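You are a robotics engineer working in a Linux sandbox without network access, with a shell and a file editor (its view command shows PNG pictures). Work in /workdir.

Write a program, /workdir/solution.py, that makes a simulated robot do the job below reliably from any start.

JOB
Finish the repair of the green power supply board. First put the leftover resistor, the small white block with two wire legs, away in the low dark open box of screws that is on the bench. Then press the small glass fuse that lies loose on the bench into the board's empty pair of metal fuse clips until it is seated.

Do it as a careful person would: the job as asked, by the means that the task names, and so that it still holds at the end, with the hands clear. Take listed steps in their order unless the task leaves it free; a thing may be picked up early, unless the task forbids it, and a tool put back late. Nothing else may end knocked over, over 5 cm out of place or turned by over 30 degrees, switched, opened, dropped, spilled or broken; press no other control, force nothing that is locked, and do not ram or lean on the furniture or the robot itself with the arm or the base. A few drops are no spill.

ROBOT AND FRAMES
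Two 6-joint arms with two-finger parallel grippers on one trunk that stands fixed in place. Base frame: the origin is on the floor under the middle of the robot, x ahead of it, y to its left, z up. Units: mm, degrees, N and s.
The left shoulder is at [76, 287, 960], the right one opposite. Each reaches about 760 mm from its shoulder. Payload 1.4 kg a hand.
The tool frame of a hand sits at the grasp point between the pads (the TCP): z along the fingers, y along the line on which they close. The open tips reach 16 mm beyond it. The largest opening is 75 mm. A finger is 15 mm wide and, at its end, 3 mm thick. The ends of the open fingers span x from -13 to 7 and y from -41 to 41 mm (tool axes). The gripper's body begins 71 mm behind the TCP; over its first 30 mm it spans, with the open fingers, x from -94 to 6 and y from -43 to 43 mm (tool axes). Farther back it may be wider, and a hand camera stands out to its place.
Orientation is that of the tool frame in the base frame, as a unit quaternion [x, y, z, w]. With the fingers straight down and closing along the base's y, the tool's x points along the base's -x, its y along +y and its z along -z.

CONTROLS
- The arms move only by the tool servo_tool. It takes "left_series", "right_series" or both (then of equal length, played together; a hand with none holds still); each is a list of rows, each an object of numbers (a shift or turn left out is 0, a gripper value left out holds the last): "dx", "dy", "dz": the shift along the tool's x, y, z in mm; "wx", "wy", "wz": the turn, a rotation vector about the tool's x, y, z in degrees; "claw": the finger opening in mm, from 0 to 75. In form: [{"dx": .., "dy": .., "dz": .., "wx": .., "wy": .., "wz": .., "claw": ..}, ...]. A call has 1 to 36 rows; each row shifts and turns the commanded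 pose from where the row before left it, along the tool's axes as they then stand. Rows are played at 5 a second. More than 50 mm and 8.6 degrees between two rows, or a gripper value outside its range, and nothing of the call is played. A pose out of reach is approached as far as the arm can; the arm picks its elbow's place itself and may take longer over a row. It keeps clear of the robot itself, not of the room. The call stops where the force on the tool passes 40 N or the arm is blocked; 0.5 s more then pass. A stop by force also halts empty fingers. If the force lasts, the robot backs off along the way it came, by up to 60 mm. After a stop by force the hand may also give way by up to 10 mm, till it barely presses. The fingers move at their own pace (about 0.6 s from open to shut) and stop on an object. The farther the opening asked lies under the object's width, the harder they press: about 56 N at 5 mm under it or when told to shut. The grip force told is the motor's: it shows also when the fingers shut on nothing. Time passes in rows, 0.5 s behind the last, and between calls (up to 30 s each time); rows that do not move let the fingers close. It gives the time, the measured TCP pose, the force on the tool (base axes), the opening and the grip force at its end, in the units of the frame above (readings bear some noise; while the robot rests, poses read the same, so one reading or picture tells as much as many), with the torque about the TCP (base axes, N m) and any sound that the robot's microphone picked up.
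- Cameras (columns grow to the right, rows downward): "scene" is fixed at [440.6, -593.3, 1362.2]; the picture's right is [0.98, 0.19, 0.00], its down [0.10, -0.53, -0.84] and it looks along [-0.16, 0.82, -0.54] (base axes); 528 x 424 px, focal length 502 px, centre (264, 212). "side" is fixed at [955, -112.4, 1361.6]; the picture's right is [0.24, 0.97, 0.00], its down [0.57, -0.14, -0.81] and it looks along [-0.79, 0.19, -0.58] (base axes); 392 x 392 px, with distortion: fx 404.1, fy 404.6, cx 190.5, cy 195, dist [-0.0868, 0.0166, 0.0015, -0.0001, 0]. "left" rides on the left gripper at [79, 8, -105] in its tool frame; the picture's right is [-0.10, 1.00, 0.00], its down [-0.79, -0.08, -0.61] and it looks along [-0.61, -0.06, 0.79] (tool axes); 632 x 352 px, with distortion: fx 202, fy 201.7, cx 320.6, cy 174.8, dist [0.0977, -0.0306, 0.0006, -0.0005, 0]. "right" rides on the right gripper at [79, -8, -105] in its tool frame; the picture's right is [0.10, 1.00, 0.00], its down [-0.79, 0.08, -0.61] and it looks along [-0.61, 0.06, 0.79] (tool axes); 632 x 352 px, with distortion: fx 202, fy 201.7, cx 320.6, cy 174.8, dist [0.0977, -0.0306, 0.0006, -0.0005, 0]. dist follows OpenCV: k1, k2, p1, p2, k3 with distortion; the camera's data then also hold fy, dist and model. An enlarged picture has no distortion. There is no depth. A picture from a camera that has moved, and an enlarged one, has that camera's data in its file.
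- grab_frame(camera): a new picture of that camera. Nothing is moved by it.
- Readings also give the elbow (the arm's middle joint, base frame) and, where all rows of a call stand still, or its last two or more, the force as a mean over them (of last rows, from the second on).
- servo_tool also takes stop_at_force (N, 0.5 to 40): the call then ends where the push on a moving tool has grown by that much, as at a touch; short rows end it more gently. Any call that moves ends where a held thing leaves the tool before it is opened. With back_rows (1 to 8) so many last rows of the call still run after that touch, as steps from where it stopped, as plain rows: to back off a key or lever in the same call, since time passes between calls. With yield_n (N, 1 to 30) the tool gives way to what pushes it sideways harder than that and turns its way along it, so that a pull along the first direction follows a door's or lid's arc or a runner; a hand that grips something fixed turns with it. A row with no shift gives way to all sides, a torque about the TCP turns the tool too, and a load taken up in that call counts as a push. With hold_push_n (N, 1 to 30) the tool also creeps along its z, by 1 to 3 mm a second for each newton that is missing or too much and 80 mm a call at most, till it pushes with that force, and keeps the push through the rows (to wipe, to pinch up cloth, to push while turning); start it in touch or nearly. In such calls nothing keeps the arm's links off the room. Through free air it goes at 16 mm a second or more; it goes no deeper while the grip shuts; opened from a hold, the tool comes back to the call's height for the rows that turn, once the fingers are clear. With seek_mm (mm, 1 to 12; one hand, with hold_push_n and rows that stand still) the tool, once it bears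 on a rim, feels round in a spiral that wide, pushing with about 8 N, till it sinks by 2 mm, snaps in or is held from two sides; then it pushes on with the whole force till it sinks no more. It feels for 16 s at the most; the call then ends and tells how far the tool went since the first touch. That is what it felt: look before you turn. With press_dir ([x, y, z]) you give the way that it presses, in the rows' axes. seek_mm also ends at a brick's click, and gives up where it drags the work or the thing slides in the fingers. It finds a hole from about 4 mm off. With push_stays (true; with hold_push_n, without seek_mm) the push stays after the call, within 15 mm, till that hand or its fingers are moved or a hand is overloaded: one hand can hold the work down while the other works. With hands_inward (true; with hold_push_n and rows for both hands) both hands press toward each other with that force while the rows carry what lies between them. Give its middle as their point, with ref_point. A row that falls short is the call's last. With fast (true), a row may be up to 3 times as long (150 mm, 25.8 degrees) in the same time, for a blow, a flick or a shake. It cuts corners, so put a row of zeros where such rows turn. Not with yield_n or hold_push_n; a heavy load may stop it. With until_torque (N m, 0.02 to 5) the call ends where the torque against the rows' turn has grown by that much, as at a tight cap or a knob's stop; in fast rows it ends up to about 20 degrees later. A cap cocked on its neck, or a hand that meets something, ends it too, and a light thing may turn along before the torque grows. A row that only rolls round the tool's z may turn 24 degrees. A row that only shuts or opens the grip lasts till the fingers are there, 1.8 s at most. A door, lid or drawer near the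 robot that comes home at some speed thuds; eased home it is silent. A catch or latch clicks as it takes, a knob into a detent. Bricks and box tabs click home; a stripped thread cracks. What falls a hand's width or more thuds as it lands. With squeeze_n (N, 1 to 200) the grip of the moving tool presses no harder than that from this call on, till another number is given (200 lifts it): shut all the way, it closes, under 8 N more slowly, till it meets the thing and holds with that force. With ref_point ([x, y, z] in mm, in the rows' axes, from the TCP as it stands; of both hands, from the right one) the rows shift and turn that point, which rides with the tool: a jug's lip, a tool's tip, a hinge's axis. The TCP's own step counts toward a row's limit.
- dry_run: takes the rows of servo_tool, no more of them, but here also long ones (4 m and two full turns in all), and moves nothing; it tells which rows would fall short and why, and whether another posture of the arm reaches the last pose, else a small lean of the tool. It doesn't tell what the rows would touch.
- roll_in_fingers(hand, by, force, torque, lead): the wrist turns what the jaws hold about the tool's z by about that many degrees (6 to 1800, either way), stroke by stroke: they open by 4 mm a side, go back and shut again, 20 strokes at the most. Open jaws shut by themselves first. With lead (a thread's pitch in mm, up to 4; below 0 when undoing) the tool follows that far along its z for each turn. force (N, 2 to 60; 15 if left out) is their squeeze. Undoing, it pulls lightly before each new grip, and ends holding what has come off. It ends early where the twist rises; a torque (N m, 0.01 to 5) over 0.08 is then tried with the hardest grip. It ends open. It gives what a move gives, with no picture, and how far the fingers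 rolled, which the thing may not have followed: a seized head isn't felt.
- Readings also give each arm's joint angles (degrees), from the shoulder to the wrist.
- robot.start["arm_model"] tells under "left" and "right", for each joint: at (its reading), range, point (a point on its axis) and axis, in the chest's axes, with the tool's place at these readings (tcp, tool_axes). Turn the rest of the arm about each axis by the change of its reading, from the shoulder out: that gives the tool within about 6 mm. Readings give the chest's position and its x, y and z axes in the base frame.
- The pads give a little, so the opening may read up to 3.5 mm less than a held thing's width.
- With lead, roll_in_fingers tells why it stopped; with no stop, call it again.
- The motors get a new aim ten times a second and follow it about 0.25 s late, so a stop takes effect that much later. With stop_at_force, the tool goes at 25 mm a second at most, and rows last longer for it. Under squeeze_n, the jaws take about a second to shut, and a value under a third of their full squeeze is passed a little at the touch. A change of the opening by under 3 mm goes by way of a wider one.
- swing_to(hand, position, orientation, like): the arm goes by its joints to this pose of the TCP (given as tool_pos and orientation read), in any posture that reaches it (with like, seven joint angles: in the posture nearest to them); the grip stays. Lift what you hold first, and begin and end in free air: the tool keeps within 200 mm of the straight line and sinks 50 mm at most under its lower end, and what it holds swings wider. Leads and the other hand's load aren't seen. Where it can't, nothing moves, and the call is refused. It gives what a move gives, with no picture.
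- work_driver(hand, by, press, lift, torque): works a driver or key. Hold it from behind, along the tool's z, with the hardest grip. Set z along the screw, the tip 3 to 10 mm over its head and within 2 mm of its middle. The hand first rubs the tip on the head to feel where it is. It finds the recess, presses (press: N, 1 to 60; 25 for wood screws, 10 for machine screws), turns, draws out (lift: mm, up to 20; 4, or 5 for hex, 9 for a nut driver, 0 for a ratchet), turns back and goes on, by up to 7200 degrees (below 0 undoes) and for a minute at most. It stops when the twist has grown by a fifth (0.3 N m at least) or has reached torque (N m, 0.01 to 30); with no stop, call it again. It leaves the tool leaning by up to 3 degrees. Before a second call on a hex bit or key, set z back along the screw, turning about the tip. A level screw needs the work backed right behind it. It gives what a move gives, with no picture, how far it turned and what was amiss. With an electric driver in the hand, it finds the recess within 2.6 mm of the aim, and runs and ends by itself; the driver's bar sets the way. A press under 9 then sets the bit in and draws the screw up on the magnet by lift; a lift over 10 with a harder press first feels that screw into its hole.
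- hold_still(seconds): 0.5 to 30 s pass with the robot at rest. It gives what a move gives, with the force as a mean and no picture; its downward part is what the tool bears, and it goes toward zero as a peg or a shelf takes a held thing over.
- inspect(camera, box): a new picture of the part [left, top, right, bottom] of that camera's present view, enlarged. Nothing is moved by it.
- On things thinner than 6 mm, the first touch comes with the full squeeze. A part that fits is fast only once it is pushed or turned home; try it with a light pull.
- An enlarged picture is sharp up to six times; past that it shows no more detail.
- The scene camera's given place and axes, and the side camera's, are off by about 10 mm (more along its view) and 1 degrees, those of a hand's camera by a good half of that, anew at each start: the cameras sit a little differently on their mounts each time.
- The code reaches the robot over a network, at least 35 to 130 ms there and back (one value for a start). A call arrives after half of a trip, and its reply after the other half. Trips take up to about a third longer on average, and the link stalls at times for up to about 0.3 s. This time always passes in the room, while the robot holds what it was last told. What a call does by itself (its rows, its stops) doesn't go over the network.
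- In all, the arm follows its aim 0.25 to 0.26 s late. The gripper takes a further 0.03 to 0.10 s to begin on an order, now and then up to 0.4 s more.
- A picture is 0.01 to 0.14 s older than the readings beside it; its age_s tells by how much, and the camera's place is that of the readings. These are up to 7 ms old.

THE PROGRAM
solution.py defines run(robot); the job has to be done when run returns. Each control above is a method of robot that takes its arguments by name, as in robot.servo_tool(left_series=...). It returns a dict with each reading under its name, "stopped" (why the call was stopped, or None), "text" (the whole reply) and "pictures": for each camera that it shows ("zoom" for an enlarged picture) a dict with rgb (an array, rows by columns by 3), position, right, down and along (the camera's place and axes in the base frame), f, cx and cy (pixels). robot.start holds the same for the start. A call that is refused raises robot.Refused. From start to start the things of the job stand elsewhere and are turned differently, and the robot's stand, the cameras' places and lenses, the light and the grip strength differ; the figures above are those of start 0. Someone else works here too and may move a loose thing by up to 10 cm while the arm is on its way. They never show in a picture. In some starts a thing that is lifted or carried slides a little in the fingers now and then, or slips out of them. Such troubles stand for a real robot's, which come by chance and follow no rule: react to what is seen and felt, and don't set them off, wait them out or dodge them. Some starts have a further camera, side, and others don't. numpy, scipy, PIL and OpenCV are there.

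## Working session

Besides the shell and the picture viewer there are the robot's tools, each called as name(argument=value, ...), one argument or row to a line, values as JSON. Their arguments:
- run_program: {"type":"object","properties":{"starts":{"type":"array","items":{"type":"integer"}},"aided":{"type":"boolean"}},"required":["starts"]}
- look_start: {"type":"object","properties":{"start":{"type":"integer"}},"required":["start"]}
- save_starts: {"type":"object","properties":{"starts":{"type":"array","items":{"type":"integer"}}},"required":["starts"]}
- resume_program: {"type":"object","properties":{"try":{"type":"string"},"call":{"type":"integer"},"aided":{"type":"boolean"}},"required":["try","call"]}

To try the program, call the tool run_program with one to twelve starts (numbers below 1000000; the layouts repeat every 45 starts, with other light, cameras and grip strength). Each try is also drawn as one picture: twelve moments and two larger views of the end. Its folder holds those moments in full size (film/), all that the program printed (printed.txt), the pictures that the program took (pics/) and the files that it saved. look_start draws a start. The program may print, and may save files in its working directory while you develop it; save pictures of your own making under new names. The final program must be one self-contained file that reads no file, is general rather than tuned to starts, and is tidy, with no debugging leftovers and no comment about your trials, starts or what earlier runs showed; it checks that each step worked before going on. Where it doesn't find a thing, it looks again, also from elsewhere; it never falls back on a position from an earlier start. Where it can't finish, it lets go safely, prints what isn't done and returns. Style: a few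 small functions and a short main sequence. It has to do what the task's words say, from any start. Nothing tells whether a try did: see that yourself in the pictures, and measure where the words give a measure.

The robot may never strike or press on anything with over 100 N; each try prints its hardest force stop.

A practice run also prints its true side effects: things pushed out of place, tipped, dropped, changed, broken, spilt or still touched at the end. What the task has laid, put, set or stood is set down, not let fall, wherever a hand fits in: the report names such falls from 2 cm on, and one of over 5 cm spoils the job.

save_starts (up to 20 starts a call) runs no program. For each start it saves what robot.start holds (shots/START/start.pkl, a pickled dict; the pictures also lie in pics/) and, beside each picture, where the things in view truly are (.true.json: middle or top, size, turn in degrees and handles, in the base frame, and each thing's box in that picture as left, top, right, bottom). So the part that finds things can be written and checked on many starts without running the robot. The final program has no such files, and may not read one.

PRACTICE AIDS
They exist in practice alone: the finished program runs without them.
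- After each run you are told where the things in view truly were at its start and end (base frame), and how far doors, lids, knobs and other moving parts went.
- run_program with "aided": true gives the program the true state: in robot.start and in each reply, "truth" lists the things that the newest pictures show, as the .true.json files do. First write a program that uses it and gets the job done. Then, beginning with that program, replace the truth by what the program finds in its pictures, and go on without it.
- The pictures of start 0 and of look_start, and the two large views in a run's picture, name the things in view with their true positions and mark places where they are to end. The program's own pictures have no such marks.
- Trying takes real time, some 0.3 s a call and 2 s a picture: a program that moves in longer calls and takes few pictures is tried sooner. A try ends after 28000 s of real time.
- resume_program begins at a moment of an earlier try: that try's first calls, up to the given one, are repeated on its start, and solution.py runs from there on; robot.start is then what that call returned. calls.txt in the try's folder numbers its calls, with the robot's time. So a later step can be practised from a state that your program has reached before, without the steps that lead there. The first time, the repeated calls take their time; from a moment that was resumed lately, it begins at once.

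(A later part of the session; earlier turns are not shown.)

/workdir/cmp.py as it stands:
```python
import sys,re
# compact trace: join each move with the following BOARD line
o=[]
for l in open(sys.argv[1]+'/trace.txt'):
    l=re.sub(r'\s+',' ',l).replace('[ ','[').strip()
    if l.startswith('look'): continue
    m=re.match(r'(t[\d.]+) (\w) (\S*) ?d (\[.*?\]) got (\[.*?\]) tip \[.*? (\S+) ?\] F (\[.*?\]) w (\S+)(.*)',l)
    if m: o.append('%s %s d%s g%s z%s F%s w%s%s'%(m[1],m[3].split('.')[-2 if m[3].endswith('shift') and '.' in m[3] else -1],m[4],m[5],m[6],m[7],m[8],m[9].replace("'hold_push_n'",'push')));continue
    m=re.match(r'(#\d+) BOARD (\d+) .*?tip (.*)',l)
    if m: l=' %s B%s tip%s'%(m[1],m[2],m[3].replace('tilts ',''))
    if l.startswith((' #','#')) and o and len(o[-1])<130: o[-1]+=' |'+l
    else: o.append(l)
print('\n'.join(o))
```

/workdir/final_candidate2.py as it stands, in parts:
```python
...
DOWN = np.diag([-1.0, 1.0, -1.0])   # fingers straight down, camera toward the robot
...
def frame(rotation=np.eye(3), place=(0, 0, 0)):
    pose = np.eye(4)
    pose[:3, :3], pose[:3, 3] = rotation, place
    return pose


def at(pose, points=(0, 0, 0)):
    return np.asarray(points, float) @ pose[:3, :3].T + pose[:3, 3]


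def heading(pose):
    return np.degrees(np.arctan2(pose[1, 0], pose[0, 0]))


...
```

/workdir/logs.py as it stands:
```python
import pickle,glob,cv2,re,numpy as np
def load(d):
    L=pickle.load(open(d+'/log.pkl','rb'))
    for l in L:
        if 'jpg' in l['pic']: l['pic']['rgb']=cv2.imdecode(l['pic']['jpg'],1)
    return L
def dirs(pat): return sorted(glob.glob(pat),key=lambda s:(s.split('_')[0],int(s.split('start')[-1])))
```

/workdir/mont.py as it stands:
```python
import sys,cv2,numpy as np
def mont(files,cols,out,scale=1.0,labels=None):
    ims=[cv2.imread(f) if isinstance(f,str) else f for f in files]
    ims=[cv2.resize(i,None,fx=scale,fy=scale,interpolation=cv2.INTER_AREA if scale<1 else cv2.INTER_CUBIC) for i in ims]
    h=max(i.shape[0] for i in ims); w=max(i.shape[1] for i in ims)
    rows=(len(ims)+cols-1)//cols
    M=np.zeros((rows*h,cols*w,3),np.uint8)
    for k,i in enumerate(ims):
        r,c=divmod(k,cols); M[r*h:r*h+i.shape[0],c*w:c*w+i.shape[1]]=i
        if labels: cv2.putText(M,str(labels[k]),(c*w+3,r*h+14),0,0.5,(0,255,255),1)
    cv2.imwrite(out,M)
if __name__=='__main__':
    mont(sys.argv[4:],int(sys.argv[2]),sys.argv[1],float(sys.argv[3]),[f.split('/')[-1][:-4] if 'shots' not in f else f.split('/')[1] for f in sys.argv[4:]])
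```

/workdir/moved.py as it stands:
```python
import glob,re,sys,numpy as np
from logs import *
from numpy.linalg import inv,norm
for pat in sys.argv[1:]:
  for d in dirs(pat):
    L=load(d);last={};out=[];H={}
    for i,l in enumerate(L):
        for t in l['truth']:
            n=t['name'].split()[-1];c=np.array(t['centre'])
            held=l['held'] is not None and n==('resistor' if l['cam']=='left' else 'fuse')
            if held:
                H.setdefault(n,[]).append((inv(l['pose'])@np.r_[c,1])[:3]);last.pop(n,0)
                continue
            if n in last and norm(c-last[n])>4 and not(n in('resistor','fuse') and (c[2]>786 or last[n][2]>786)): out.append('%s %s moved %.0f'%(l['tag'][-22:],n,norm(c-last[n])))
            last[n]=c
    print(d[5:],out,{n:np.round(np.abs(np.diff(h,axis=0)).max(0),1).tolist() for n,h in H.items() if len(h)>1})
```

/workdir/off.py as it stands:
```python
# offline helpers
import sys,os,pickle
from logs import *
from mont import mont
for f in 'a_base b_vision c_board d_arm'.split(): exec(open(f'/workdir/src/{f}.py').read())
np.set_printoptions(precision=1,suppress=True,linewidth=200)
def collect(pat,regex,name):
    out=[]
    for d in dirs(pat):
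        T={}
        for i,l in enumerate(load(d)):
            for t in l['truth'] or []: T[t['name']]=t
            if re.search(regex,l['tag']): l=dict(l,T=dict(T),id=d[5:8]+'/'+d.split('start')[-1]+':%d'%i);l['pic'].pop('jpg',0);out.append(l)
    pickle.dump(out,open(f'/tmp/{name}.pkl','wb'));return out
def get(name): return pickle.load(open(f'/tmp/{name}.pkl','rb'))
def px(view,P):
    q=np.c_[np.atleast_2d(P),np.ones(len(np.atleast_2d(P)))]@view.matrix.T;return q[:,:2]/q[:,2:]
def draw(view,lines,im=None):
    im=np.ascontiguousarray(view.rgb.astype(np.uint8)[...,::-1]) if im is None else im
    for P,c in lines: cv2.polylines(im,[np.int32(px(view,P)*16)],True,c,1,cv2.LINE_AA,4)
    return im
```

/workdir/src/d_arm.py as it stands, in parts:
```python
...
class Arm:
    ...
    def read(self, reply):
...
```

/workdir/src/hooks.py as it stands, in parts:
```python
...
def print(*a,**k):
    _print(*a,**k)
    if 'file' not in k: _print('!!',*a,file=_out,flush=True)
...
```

```bash
cd /workdir; python moved.py 'runs/064_*' | cut -c1-200; grep -E "look .*(Box|screws|crews)" runs/064_start224/trace.txt | grep -oE "look [0-9]+ \S+|\('crews', \[[^]]*\]" | paste - - | awk '{k=$5$6; if(k!=p) print; p=k}' ; python cmp.py runs/064_start224 | grep -B3 -A3 '!! Try' | cut -c1-200; python cmp.py runs/064_start269 | grep -v '^#' | awk '/^t/{print $2}' | uniq -c | awk '{printf "%s×%s ",$2,$1}'; echo; python - <<'E'
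exec(open('off.py').read())
for d in dirs('runs/064_*'):
    L=pickle.load(open(d+'/log.pkl','rb'));o=''
    for n in('RESISTOR','GLASS'):
        l=[l for l in L if l['fits'] and l['fits'][0][0]==n and 'pick_up' in l['tag']+'pick_up' and 'measure' not in l['tag'] and 'find' not in l['tag']][-1]
        B=[t for k in L for t in k['truth'] if 'supply' in t['name']][0]['centre']
        o+=' %s yaw %.0f eye-board %.0f'%(n,heading(l['pose']@frame(DOWN)),norm((at(l['camera'])-B)[:2]))
    print(d[5:],o)
E
```

```text
064_start50 [] {'resistor': [1.3, 0.8, 0.8], 'fuse': [0.7, 1.2, 1.3]}
064_start53 [] {'resistor': [1.2, 1.2, 1.7], 'fuse': [2.5, 2.1, 1.0]}
064_start54 [] {'resistor': [1.4, 0.5, 2.1], 'fuse': [1.1, 0.8, 0.8]}
064_start59 [] {'resistor': [0.8, 1.5, 1.0], 'fuse': [1.1, 1.0, 0.9]}
064_start62 [] {'resistor': [0.9, 1.0, 0.6], 'fuse': [1.1, 2.2, 0.9]}
064_start66 [] {'resistor': [2.6, 2.3, 1.4], 'fuse': [1.0, 1.4, 1.0]}
064_start77 [] {'resistor': [1.0, 1.5, 1.6], 'fuse': [1.1, 1.4, 0.9]}
064_start99 [] {'resistor': [1.3, 1.0, 1.3], 'fuse': [0.9, 1.0, 0.9]}
064_start224 ['ck_up.approach.track_l screws moved 64', 'set_down.lower.track_l screws moved 5'] {'resistor': [3.9, 1.4, 3.1], 'fuse': [1.1, 0.8, 0.8]}
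064_start269 [] {'resistor': [1.1, 1.6, 0.6], 'fuse': [2.2, 0.8, 0.9]}
look 0 calibrate_l	('crews', [423.0, 99.0, 806.0]
look 13 pick_up.approach.track_l	('crews', [487.0, 92.0, 806.0]
look 14 set_down.lower.track_l	('crews', [492.0, 92.0, 806.0]
look 15 set_down.lower.track_l	('crews', [493.0, 92.0, 806.0]
t47.2 lift d[0. 0. 41.6] g[0.1 -0.3 41. ] z854.4 F[-1.7 0.8 -3.1] w8.8
t48.2 go d[-0.1 -0.2 45.6] g[0.8 0.2 45.7] z900.1 F[4.8 -0.5 -1.7] w8.8
t49.8 go d[-37.9 -72.6 12.5] g[-34.5 -72.4 14.7] z914.7 F[2.1 -0.5 0. ] w8.4 |#36 BOX 0.25 [443.2 91. 845.2] yaw 99.4 moved [31.9 -5.9 13.2] tool [-32. 22.7 98. ]
!! Trying again, as the box is not where it was.
t52.4 go d[121. 153.9 55.8] g[119.5 149. 66.1] z980.1 F[-3.5 0. -0.5] w8.4 |#38 BOX 0.19 [446.3 138.6 829.1] yaw 21.7 moved [-36.7 -12.4 -2.9] tool [114.2 -146.7 146.4]
#38 BOX 0.19 [446. 138.9 829.7] yaw 22.1 moved [-37. -12.1 -2.3] tool [114.4 -146.4 145.8] |#38 BOX 0.25 [479. 123.5 851.9] yaw 90.0 moved [-4. -27.5 19.9] tool [76.5 -161.3 133.2]
#38 BOX 0.26 [477.3 126.7 856.7] yaw 99.1 moved [-5.7 -24.3 24.7] tool [76.9 -158.2 128. ] |#38 BOX 0.26 [477.8 127.9 859.1] yaw 91.9 moved [-5.2 -23.1 27.1] tool [75.8 -157.1 125.8]
go×6 lower×10 touch_down×2 grip×1 lift×2 grip×1 lower×8 touch_down×2 grip×2 lift×4 go×4 lower×9 touch_down×2 grip×1 lift×3 go×7 lower×10 touch_down×2 grip×1 lift×3 grip×1 lower×9 touch_down×2 grip×2 lift×5 go×3 lower×19 lift×3 lower×18 lift×3 lower×15 grip×1 lift×3 grip×1 lower×10 stroke×1 lift×4 go×2 
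064_start50  RESISTOR yaw -100 eye-board 388 GLASS yaw 87 eye-board 248
064_start53  RESISTOR yaw -103 eye-board 377 GLASS yaw 94 eye-board 219
064_start54  RESISTOR yaw -111 eye-board 265 GLASS yaw 92 eye-board 299
064_start59  RESISTOR yaw 80 eye-board 213 GLASS yaw 94 eye-board 241
064_start62  RESISTOR yaw -107 eye-board 282 GLASS yaw 94 eye-board 244
064_start66  RESISTOR yaw 79 eye-board 243 GLASS yaw 93 eye-board 286
064_start77  RESISTOR yaw 47 eye-board 287 GLASS yaw 88 eye-board 331
064_start99  RESISTOR yaw -109 eye-board 250 GLASS yaw 93 eye-board 297
064_start224  RESISTOR yaw -33 eye-board 399 GLASS yaw 91 eye-board 230
064_start269  RESISTOR yaw -32 eye-board 420 GLASS yaw 90 eye-board 228
```

```bash
cd /workdir && cat build.sh && ./build.sh && cp solution.py final_candidate3.py && wc solution.py && awk 'length>120' solution.py | head; grep -n "open(\|imwrite\|pickle\|truth\|hook" solution.py | head
```

```text
#!/bin/bash
# build.sh part... : solution.py = core + parts
cd /workdir; cat src/a_base.py src/b_vision.py src/c_board.py src/d_arm.py src/e_things.py src/f_job.py > solution.py
for p in "$@"; do cat src/$p.py >> solution.py; done
python -c "import solution" ; rm -f trace.txt
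  871  5059 39436 solution.py
    y, x = np.nonzero((like == cv2.dilate(like, np.ones((7, 7)))) & (like > .62) & (blur(shade, 2) - blur(shade, 6) > .06))
        result = least_squares(misfit, [-self.out * swivel, 50, 60, 55, 90, -self.out * wrist], bounds=(low, high), max_nfev=60)
    """The camera cannot tell whether the fuse sits higher or farther ahead; closing fingers mostly change its height."""
        if (height < 7.5 or fingers_down()) and abs(along) < 1.7 and abs(across) < np.clip(10.5 - 1.1 * height, .7, 1.7):
```

```bash
cd /workdir; ls runs | tail -15
```

```text
063_start251
063_start256
063_start258
063_start263
063_start269
064_start224
064_start269
064_start50
064_start53
064_start54
064_start59
064_start62
064_start66
064_start77
064_start99
```

```bash
cd /workdir && cat solution.py | sed -n 1,450p
```

```text
"""Put the leftover resistor into the box of screws, then seat the fuse in the board's clips.

Lengths are in mm, angles in degrees, poses are 4 x 4 matrices in the base frame. The arms'
readings are only roughly true, so each target is measured again from the hand that works on it.
"""
import re
from contextlib import suppress

import cv2
import numpy as np
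from numpy.linalg import inv, norm
from scipy.optimize import least_squares
from scipy.spatial import cKDTree
from scipy.spatial.transform import Rotation

BENCH = 780.0                       # height of the bench top
UP = np.array([0.0, 0.0, 1.0])
DOWN = np.diag([-1.0, 1.0, -1.0])   # fingers straight down, camera toward the robot
TIP = np.array([7.0, 0.0, 16.0])    # between the pads' corners next to the camera (tool axes)
LEAN = 23.0                         # the fingers lean so that only these corners go down between the clips
RANDOM = np.random.default_rng(0)


class Trouble(Exception):
    """A step did not work out."""


def turn(x=0.0, y=0.0, z=0.0):
    return Rotation.from_rotvec([x, y, z], degrees=True).as_matrix()


def angles(rotation):
    return Rotation.from_matrix(rotation).as_rotvec(degrees=True)


def frame(rotation=np.eye(3), place=(0, 0, 0)):
    pose = np.eye(4)
    pose[:3, :3], pose[:3, 3] = rotation, place
    return pose


def at(pose, points=(0, 0, 0)):
    return np.asarray(points, float) @ pose[:3, :3].T + pose[:3, 3]


def heading(pose):
    return np.degrees(np.arctan2(pose[1, 0], pose[0, 0]))


def nearest(yaw, to):
    """Of the two headings along an axis, the one nearer to another."""
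    return to + (yaw - to + 90) % 180 - 90


def unit(vectors):
    return vectors / norm(vectors, axis=-1, keepdims=True)


# ---------------------------------------------------------------- seeing

class Shape:
    """Point pairs on a thing: (a, b, weight for "a is brighter than b", weight for "a differs from b").

    A shape is placed where one shade of the picture agrees with it best. A cylinder shows its +z side from all round.
    """

    def __init__(self, pairs, shade='red', cylinder=False):
        a, b, brighter, differs = (np.array(column, np.float32) for column in zip(*pairs))
        total = np.abs(brighter).sum() + differs.clip(0).sum()
        self.points, self.brighter, self.differs = np.r_[a, b], brighter / total, differs / total
        self.shade, self.cylinder = shade, cylinder


def calm_ring(length, width, height):
    ring = [(length * np.cos(a), width * np.sin(a), height) for a in np.radians(range(0, 360, 10))]
    return [(a, b, 0, -1.5) for a, b in zip(ring, ring[1:] + ring[:1])]


def fuse_shape():
    pairs = []
    for d in (.35, .7):
        pairs += [((x * end, (2.6 + d) * side, 0), (x * end, (2.6 - d) * side, 0), .7, .2)
                  for x in (5.6, 6.9, 8.1, 9.4) for end in (-1, 1) for side in (-1, 1)]
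        for a in np.radians([-58, -42, -20, 20, 42, 58]):
            y, z = 2.6 * np.sin(a), 2.6 * np.cos(a)
            pairs += [((x + e, y, z), (x - e, y, z), .7, .3) for x, e in ((5, -d), (-5, d), (-10, -d))]
            pairs += [((10 + d, y, -z), (10 - d, y, -z), .7, .2), ((10 + d, y, z), (10 - d, y, z), 0, .4)]
    return pairs + calm_ring(15, 7.5, 0)


def glass_shape():
    """The fuse over any ground: milky glass between two yellow caps."""
    pairs = []
    for end in (-1, 1):
        for a in np.radians([-45, -28, -12, 12, 28, 45]):
            y, z = 2.6 * np.sin(a), 2.6 * np.cos(a)
            pairs += [((end * (5 - d), y, z), (end * (5 + e), y, z), 1, 0) for d, e in ((.3, .3), (.9, .9), (3, 3.5))]
        pairs += [((x, end * 2, 0), (x, end * 3.3, 0), 1, 0) for x in range(-4, 5, 2)]
    return pairs


def resistor_shape():
    pairs = []
    for side in (-1, 1):
        for x in np.linspace(-9, 9, 10):
            pairs += [((x, 3.6 * side, 4.5), (x, 1.0 * side, 4.5), 1, 0),
                      ((x, 3.9 * side, 4.5), (x, 5.6 * side, 4.5), .3, .5)]
        pairs += [((10.2 * side, y, 4.5), (11.8 * side, y, 4.5), .3, .5) for y in (-3.8, -2.6, 2.6, 3.8)]
        pairs += [((x * side, 0, 0), (x * side, y, 0), 0, .7) for x in range(16, 27, 2) for y in (-1.5, 1.5)]
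    pairs += [((x, 3.8, 4.5), (x, -3.8, 4.5), 0, -2) for x in range(-9, 10, 2)]
    pairs += [((x * end, 2.5, 0), (x * end, -2.5, 0), 0, -2) for x in range(18, 31, 3) for end in (-1, 1)]
    return pairs + calm_ring(33, 16, -4.5)


def box_shape():
    """The thin pale rim round the dark opening, and the dark walls on the bench."""
    rim = [(x, 28 * side, 0, side) for x in np.linspace(-42, 42, 9) for side in (-1, 1)]
    rim += [(51.5 * side, y, side, 0) for y in np.linspace(-22, 22, 13) for side in (-1, 1)]
    steps = (0, 0, -4, 0, 1), (0, 0, 0, -6, 1), (6, -52, -2, -50, .6), (30, -52, -8, 0, .3)
    return [((x + a * u, y + a * v, za), (x + b * u, y + b * v, zb), weight, 0)
            for x, y, u, v in rim for a, za, b, zb, weight in steps]


def finger_shape(opening):
    """The outline of both dark fingertips against the bench, about TIP."""
    outline = [((0, y, z), UP) for y, z in ((.3, -.85), (.7, -.8), (1.9, 0), (2.3, 0))]
    outline += [((x, 0, -.9), (0, -1, 0)) for x in (-.5, -2, -4, -6, -8, -10)]
    outline += [((0, 2.9 - .172 * z, z), (0, 1, 0)) for z in (-2, -4, -7, -10, -13, -17)]
    return [((point + np.multiply(out, gap) + (0, opening / 2, 0)) * (1, side, 1),
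             (point - np.multiply(out, min(gap, 1)) + (0, opening / 2, 0)) * (1, side, 1), 1, 0)
            for point, out in outline for side in (-1, 1) for gap in (.25, 2.5)]


FUSE, GLASS = Shape(fuse_shape(), 'blue', True), Shape(glass_shape(), 'cool', True)
RESISTOR, BOX = Shape(resistor_shape()), Shape(box_shape(), 'thick')


class View:
    """An enlarged picture from a hand camera."""

    def __init__(self, picture, camera):
        self.rgb = picture['rgb'].astype(np.float32)
        red, green, blue = (np.log(blur(channel, .8) + 8) for channel in cv2.split(self.rgb))
        black = green < cv2.morphologyEx(green, cv2.MORPH_CLOSE, np.ones((31, 31))) - .85
        thick = np.log(blur(cv2.dilate(self.rgb[..., 0], np.ones((5, 5))), .8) + 8)
        self.shades = dict(red=red, thick=thick, cool=2 * blue - 1.5 * red,
                           blue=np.where(cv2.dilate(np.uint8(black), np.ones((7, 7))), np.nan, blue))
        self.lens = np.array([[picture['f'], 0, picture['cx'] - .5], [0, picture['f'], picture['cy'] - .5], [0, 0, 1]])
        self.camera, self.eye = camera, at(camera)
        self.matrix = self.lens @ inv(camera)[:3]

    def flat(self, plane, size, scale):
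        """The picture laid onto a plane around its origin, and the map from its pixels to ours."""
        grid = [[1 / scale, 0, -size[0] / 2], [0, 1 / scale, -size[1] / 2], [0, 0, 1]]
        warp = (self.matrix @ plane)[:, [0, 1, 3]] @ grid
        return cv2.warpPerspective(self.rgb, warp, (int(size[0] * scale), int(size[1] * scale)),
                                   flags=cv2.INTER_LINEAR | cv2.WARP_INVERSE_MAP), warp

    def onto(self, plane, pose):
        """A seen pose, moved along its line of sight onto a known plane and laid flat; in the plane's axes."""
        eye, seen = at(inv(plane), self.eye), inv(plane) @ pose
        return frame(turn(z=heading(seen)), eye + (at(seen) - eye) * eye[2] / (eye[2] - seen[2, 3]))

    def at_height(self, height, pose):
        level = frame(place=height * UP)
        return level @ self.onto(level, pose)

    def mottle(self, pose, size):
        """How much red varies against green and against blue round a pose: much on the board, little elsewhere."""
        red, green, blue = cv2.split(np.log(blur(self.flat(pose, size, 1)[0], 2) + 8))
        return np.std(red - green), np.std(red - blue)

    def agreement(self, model, rotations, places):
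        if model.cylinder:
            axis, toward = rotations[..., 0], self.eye - places
            axis = axis * np.sign((axis * toward).sum(1, keepdims=True))
            across = unit(np.cross(toward, axis))
            rotations = np.stack([axis, across, np.cross(axis, across)], -1)
        seen = (self.matrix[:, :3] @ rotations).astype(np.float32) @ model.points.T
        seen += ((places - self.eye) @ self.matrix[:, :3].T)[..., None]
        shade = cv2.remap(self.shades[model.shade], seen[:, 0] / seen[:, 2], seen[:, 1] / seen[:, 2],
                          cv2.INTER_LINEAR, borderValue=np.nan)
        step = np.nan_to_num(np.subtract(*np.hsplit(shade, 2)))
        step /= np.abs(step) + .12
        return step @ model.brighter + step ** 2 @ model.differs

    def fit(self, model, guess, across, depth, turns):
        """The best pose of a shape within these spreads about a guess, and how well it agrees."""
        ray = unit(at(guess) - self.eye)
        side = unit(np.cross(ray, self.camera[:3, 1]))
        spread = np.r_[across, across, depth, turns]

        def poses(samples):
            turned = Rotation.from_euler('xyz', samples[:, 3:] * spread[3:], degrees=True).as_matrix()
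            return guess[:3, :3] @ turned, at(guess) + samples[:, :3] * spread[:3] @ [side, np.cross(ray, side), ray]

        samples = RANDOM.uniform(-1, 1, (6000, 6))
        for shrink in np.geomspace(.3, .01, 12):
            marks = self.agreement(model, *poses(samples)) - .01 * (samples[:, 2:5] ** 2).sum(1)
            best = samples[np.argsort(-marks)[:25]]
            first, second, third = best[RANDOM.integers(25, size=(3, 500))]
            samples = np.r_[best, first + .5 * (second - third) + RANDOM.normal(0, shrink, (500, 6))].clip(-1.2, 1.2)
        rotations, places = poses(best[:1])
        return frame(rotations[0], places[0]), marks.max()


def spots(view, height, measure, count):
    """The places at this height over the work area where a measure of the picture peaks."""
    plane, size = frame(place=(450, 0, height)), (400, 1000)
    image, _ = view.flat(plane, size, 1)
    inside = cv2.erode(np.uint8(image.sum(2) > 0), np.ones((5, 5)))
    white = np.percentile(image[inside > 0], 90, axis=0)
    marks = measure(*(image / white).transpose(2, 0, 1), inside) * inside
    y, x = np.nonzero((marks == cv2.dilate(marks, np.ones((21, 21)))) & (marks > 0))
    return [at(plane, (x[i] - size[0] / 2, y[i] - size[1] / 2, 0)) for i in np.argsort(-marks[y, x])[:count]]


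def blur(image, sigma):
    return cv2.GaussianBlur(np.float32(image), (0, 0), sigma)


def lone_speck(red, green, blue, inside):
    """Fine detail on the pale bench, away from anything big that is dark or coloured."""
    dark = green < np.maximum(.38, .55 * cv2.morphologyEx(green, cv2.MORPH_CLOSE, np.ones((9, 9))))
    _, labels, sizes, _ = cv2.connectedComponentsWithStats(np.uint8(dark | (red > 1.3 * green) | (green > 1.15 * red)))
    clutter = np.uint8((sizes[:, 2:4].max(1) > 36)[labels] & (labels > 0))
    free = 1 - cv2.dilate(cv2.morphologyEx(clutter, cv2.MORPH_CLOSE, np.ones((11, 11))), np.ones((5, 5)))
    shade = np.log(blue + .04)
    busy = np.abs(blur(shade, .7) - blur(shade, 2)) * free
    return free * (blur(busy, 5) - 1.5 * blur(busy, 14)) * blur(free, 20) ** 4


def dark_patch(red, green, blue, inside):
    """A grey-black area about as big as the box, with no green near it."""
    dark = (green < .55) & (red < 1.25 * green) & (green < 1.12 * red) & (inside > 0)
    return blur(dark, 22) - .7 * blur(dark, 60) - 3 * blur(green > 1.2 * red + .01, 30) - .1


# The pale solder dots of the circuit board. Origin: between the clips on the board's face; x along the fuse.
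DOTS = np.array([
    (-69.01, 37.78), (-67.37, 8.94), (-65.59, 41.50), (-64.01, 7.64), (-61.47, 6.22), (-58.21, 41.44),
    (-53.56, 41.05), (-51.36, 3.81), (-45.99, 34.40), (-45.70, 32.06), (-44.92, -5.70), (-44.60, 67.30),
    (-43.28, 99.27), (-42.27, 81.76), (-38.54, 18.47), (-38.24, 99.28), (-37.96, 83.41), (-37.93, 30.43),
    (-24.98, 103.16), (-23.62, 107.62), (-18.95, -5.12), (-18.50, 18.49), (-11.18, 88.06), (-8.39, 13.06),
    (-4.01, 98.60), (-3.14, -3.57), (6.34, 19.24), (13.49, 85.17), (14.38, 79.29), (23.40, 28.85),
    (25.37, 42.99), (25.84, 6.38), (27.44, 11.98), (27.89, 37.60), (28.56, 92.16), (28.74, 68.09),
    (29.80, 107.14), (30.49, -2.76), (31.22, 97.99), (32.56, 65.22), (33.10, 72.69), (33.37, 14.04),
    (40.08, 23.12)])
BOARD_MIDDLE = frame(place=(-14, 52, 0))
BOARD_HEIGHT = BENCH + 35


def mapped(warp, points):
    return cv2.perspectiveTransform(np.array(points, float).reshape(1, -1, 2), warp)[0]


def round_dots(view, plane, size):
    """The pixels of small pale discs on a plane."""
    image, warp = view.flat(plane, size, 5)
    shade = blur(np.log(image[..., 0] + 8), .8)
    disc = np.float32(5.25 - np.hypot(*np.mgrid[-8:9, -8:9])).clip(0, 1)
    like = np.pad(cv2.matchTemplate(shade, disc, cv2.TM_CCOEFF_NORMED), 8)
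    y, x = np.nonzero((like == cv2.dilate(like, np.ones((7, 7)))) & (like > .62) & (blur(shade, 2) - blur(shade, 6) > .06))
    peaks = [p + (before - after) / (2 * (before + after) - 4 * like[y, x] - 1e-9) for p, before, after in (
        (x, like[y, x - 1], like[y, x + 1]), (y, like[y - 1, x], like[y + 1, x]))]
    return mapped(warp, np.transpose(peaks)[np.argsort(-like[y, x])[:90]]) if len(x) else np.zeros((0, 2))


def on_board(view, board, pixels):
    return mapped(inv((view.matrix @ board)[:, [0, 1, 3]]), pixels)


def match_dots(seen, most_turn, most_shift):
    """Guesses which of DOTS are which of the seen points, from the similarities that explain most of them."""
    known, found = DOTS @ [1, 1j], seen @ [1, 1j]
    i, j = np.nonzero(np.triu(abs(abs(known[:, None] - known) - 27) < 17))
    k, m = np.nonzero(abs(abs(found[:, None] - found) - 29) < 20)
    factors = (found[m] - found[k]) / (known[j] - known[i])[:, None]
    u, v = np.nonzero((abs(abs(factors) - 1) < .12) & (abs(np.angle(factors, deg=True)) <= most_turn))
    shifts = found[k[v]] - factors[u, v] * known[i[u]]
    placed = (factors[u, v, None] * known + shifts[:, None])[abs(shifts) < most_shift]
    gaps, partners = cKDTree(seen).query(np.dstack([placed.real, placed.imag]), distance_upper_bound=1.5)
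    order = np.argsort(-(1 - (gaps / 1.5) ** 2).clip(0).sum(1))
    return [(np.nonzero(gaps[n] < 1.5)[0], partners[n][gaps[n] < 1.5]) for n in order[:30]]


def settle_match(view, pixels, i, j):
    for gate in (1.5, 1.5, 1, .6, .35):
        if len(set(i)) < 5:
            return None, 0
        pairs = np.c_[DOTS[i], np.zeros(len(i))], pixels[j], view.lens, None
        _, spin, shift = cv2.solvePnP(*pairs, flags=cv2.SOLVEPNP_SQPNP)
        spin, shift = cv2.solvePnPRefineLM(*pairs, spin, shift)
        board = view.camera @ frame(cv2.Rodrigues(spin)[0], shift.ravel())
        i, j = np.nonzero(norm(DOTS[:, None] - on_board(view, board, pixels), axis=2) < gate)
    return board, len(i) if board[2, 2] > .97 else 0


def fit_board(view, board, most_turn=10, most_shift=25):
    """The pose of the clips from the board's dots, and how many dots agree with it."""
    for limits in ((most_turn, most_shift), (10, 25)):
        pixels = round_dots(view, board @ BOARD_MIDDLE, (175, 155) if limits[0] < 90 else (240, 240))
        matches = match_dots(on_board(view, board, pixels), *limits) if len(pixels) > 5 else []
        pose, count = max((settle_match(view, pixels, *match) for match in matches),
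                          key=lambda found: found[1], default=(None, 0))
        if not count:
            break
        board = pose
    return board, count


def greenish(red, green):
    return green > 1.07 * red + .005


def green_patch(red, green, blue, inside):
    return blur(greenish(red, green), 30) - .03

# ---------------------------------------------------------------- moving

def told_camera(picture):
    axes = Rotation.from_matrix(np.transpose([picture[key] for key in ('right', 'down', 'along')]))
    return frame(axes.as_matrix(), picture['position'])


def tilts(pose, yaw):
    """Roll, pitch and twist of a hand against one that points straight down at this heading."""
    return Rotation.from_matrix(turn(z=-yaw) @ pose[:3, :3] @ DOWN).as_euler('XYZ', degrees=True)


class Arm:
    """One arm with its camera. It moves by its readings (told) and sees by those less their known tilt (pose)."""
    JOINTS = [0, 1, 3, 4, 5, 6]
    LEAST_ELBOW = 33    # a straighter arm cannot be steered

    def __init__(self, robot, side):
        self.robot, self.side, self.out = robot, side, 1 if side == 'left' else -1
        self.held, self.bare_spot, self.snapped, self.tilt = None, None, False, np.zeros(3)
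        self.model = {key: np.array(value, float) for key, value in robot.start['arm_model'][side].items()}
        self.chest = np.array(robot.start['chest position'])
        self.picture = robot.start['pictures'][side]
        self.read(robot.start)
        self.told_mount = self.mount = inv(self.told) @ told_camera(self.picture)

    def read(self, reply):
        self.told = frame(Rotation.from_quat(reply[self.side + '_orientation']).as_matrix(),
                          reply[self.side + '_tool_pos'])
        self.joints = np.array(reply[self.side + '_joint angles'])[self.JOINTS]
        self.opening = reply[self.side + '_opening']
        for sound in re.findall(r'\b(snap|pop)\b', reply['text']):
            self.snapped = sound == 'snap'
        return reply

    def swivel(self, place):
        return np.degrees(np.arctan2(*(place - self.model['point'][0])[1::-1]))

    def true(self, told):
        return frame(turn(*turn(z=self.swivel(at(told))) @ self.tilt) @ told[:3, :3], at(told))

    @property
    def pose(self):
        return self.true(self.told)

    @property
    def tip(self):
        return at(self.pose, TIP)

    @property
    def yaw(self):
        return heading(self.pose @ frame(DOWN))

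    @property
    def outward(self):
        return turn(z=self.swivel(self.tip))[:, 0]

    def level_by(self, seen):
        """Learn the tilt of the readings from the seen pose of something level; gives that pose anew."""
        in_hand = inv(self.pose) @ seen
        self.tilt += np.degrees(np.cross(seen[:3, 2], UP)) @ turn(z=self.swivel(at(self.told)))
        return self.pose @ in_hand

    def look(self, point, zoom):
        """An enlarged picture about a point."""
        picture = self.picture
        lens = np.array([[picture['f'], 0, picture['cx']], [0, picture['f'], picture['cy']], [0, 0, 1]])
        ray = at(inv(self.pose @ self.mount), point)
        ray[2] = max(ray[2], .6 * norm(ray[:2]))
        middle = cv2.projectPoints(ray[None], np.zeros(3), np.zeros(3), lens, np.array(picture['dist']))[0].ravel()
        size = np.array(picture['rgb'].shape[1::-1])
        half = size / zoom / 2
        middle = middle.clip(half, size - half)
        reply = self.robot.inspect(camera=self.side, box=np.r_[middle - half, middle + half].tolist())
        self.told = told_camera(reply['pictures']['zoom']) @ inv(self.told_mount)
        return View(reply['pictures']['zoom'], self.pose @ self.mount)

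    def forward(self, joints):
        """What the tool's pose reads at these joint angles."""
        model = self.model
        rotation, place = model['tool_axes'].T, model['tcp']
        for i, angle in reversed(list(zip(self.JOINTS, joints))):
            swing = cv2.Rodrigues(unit(model['axis'][i]) * np.radians(angle - model['at'][i]))[0]
            rotation, place = swing @ rotation, swing @ (place - model['point'][i]) + model['point'][i]
        return frame(rotation, place + self.chest)

    def solve(self, place, yaw, lean, point=TIP):
        """Joints that put a point of the hand at a place, as near as they can to a heading and lean."""
        def misfit(joints):
            pose = self.true(self.forward(joints))
            return np.r_[at(pose, point) - place, (tilts(pose, yaw) + (0, lean, 0)) * (.3, .2, 1)]

        low, high = (self.model['range'][self.JOINTS] + (5, -5)).T
        low[2], swivel = self.LEAST_ELBOW, self.swivel(place)
        wrist = np.clip((swivel - yaw + 180) % 360 - 180, -100, 100)
        result = least_squares(misfit, [-self.out * swivel, 50, 60, 55, 90, -self.out * wrist], bounds=(low, high), max_nfev=60)
        return result.x, norm(result.fun)

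    def easiest(self, place, yaw, lean, obstacles=()):
        """The heading along an axis that the arm can best take there, camera clear, and the lean that it then has."""
        choices = []
        for either in (yaw, yaw + 180):
            joints, misfit = self.solve(place, either, lean)
            pose = self.true(self.forward(joints))
            crowding = sum(max(0, 240 - norm(at(pose @ self.mount) - obstacle)) for obstacle in obstacles)
            choices.append((misfit + abs(joints[5]) / 30 + crowding / 40, either, -tilts(pose, either)[1]))
        return min(choices)[1:]

    def play(self, poses, claw=None, **options):
        rows = []
        for before, after in zip([self.told] + poses, poses):
            step = inv(before) @ after
            rows.append(dict(zip(('dx', 'dy', 'dz', 'wx', 'wy', 'wz'), np.r_[at(step), angles(step[:3, :3])].tolist())))
            if claw is not None:
                rows[-1]['claw'] = float(claw)
        for first in range(0, len(rows), 36):
            try:
                reply = self.read(self.robot.servo_tool(**{self.side + '_series': rows[first:first + 36]}, **options))
            except self.robot.Refused as refusal:
                raise Trouble(refusal)
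            if self.held is not None and (self.opening < 2.5 or 'left the tool' in reply['text']):
                self.held = None
                raise Trouble('the part slipped out of the fingers')
            if reply['stopped']:
                raise Trouble(reply['stopped'])

    def shift(self, offset):
        parts = np.linspace(0, 1, int(norm(offset) / 25) + 2)[1:]
        self.play([frame(place=np.multiply(offset, part)) @ self.told for part in parts])

    def go(self, place, yaw, lean, point=TIP, claw=None):
        """Go to a posture joint by joint, never lower than its lower end."""
```

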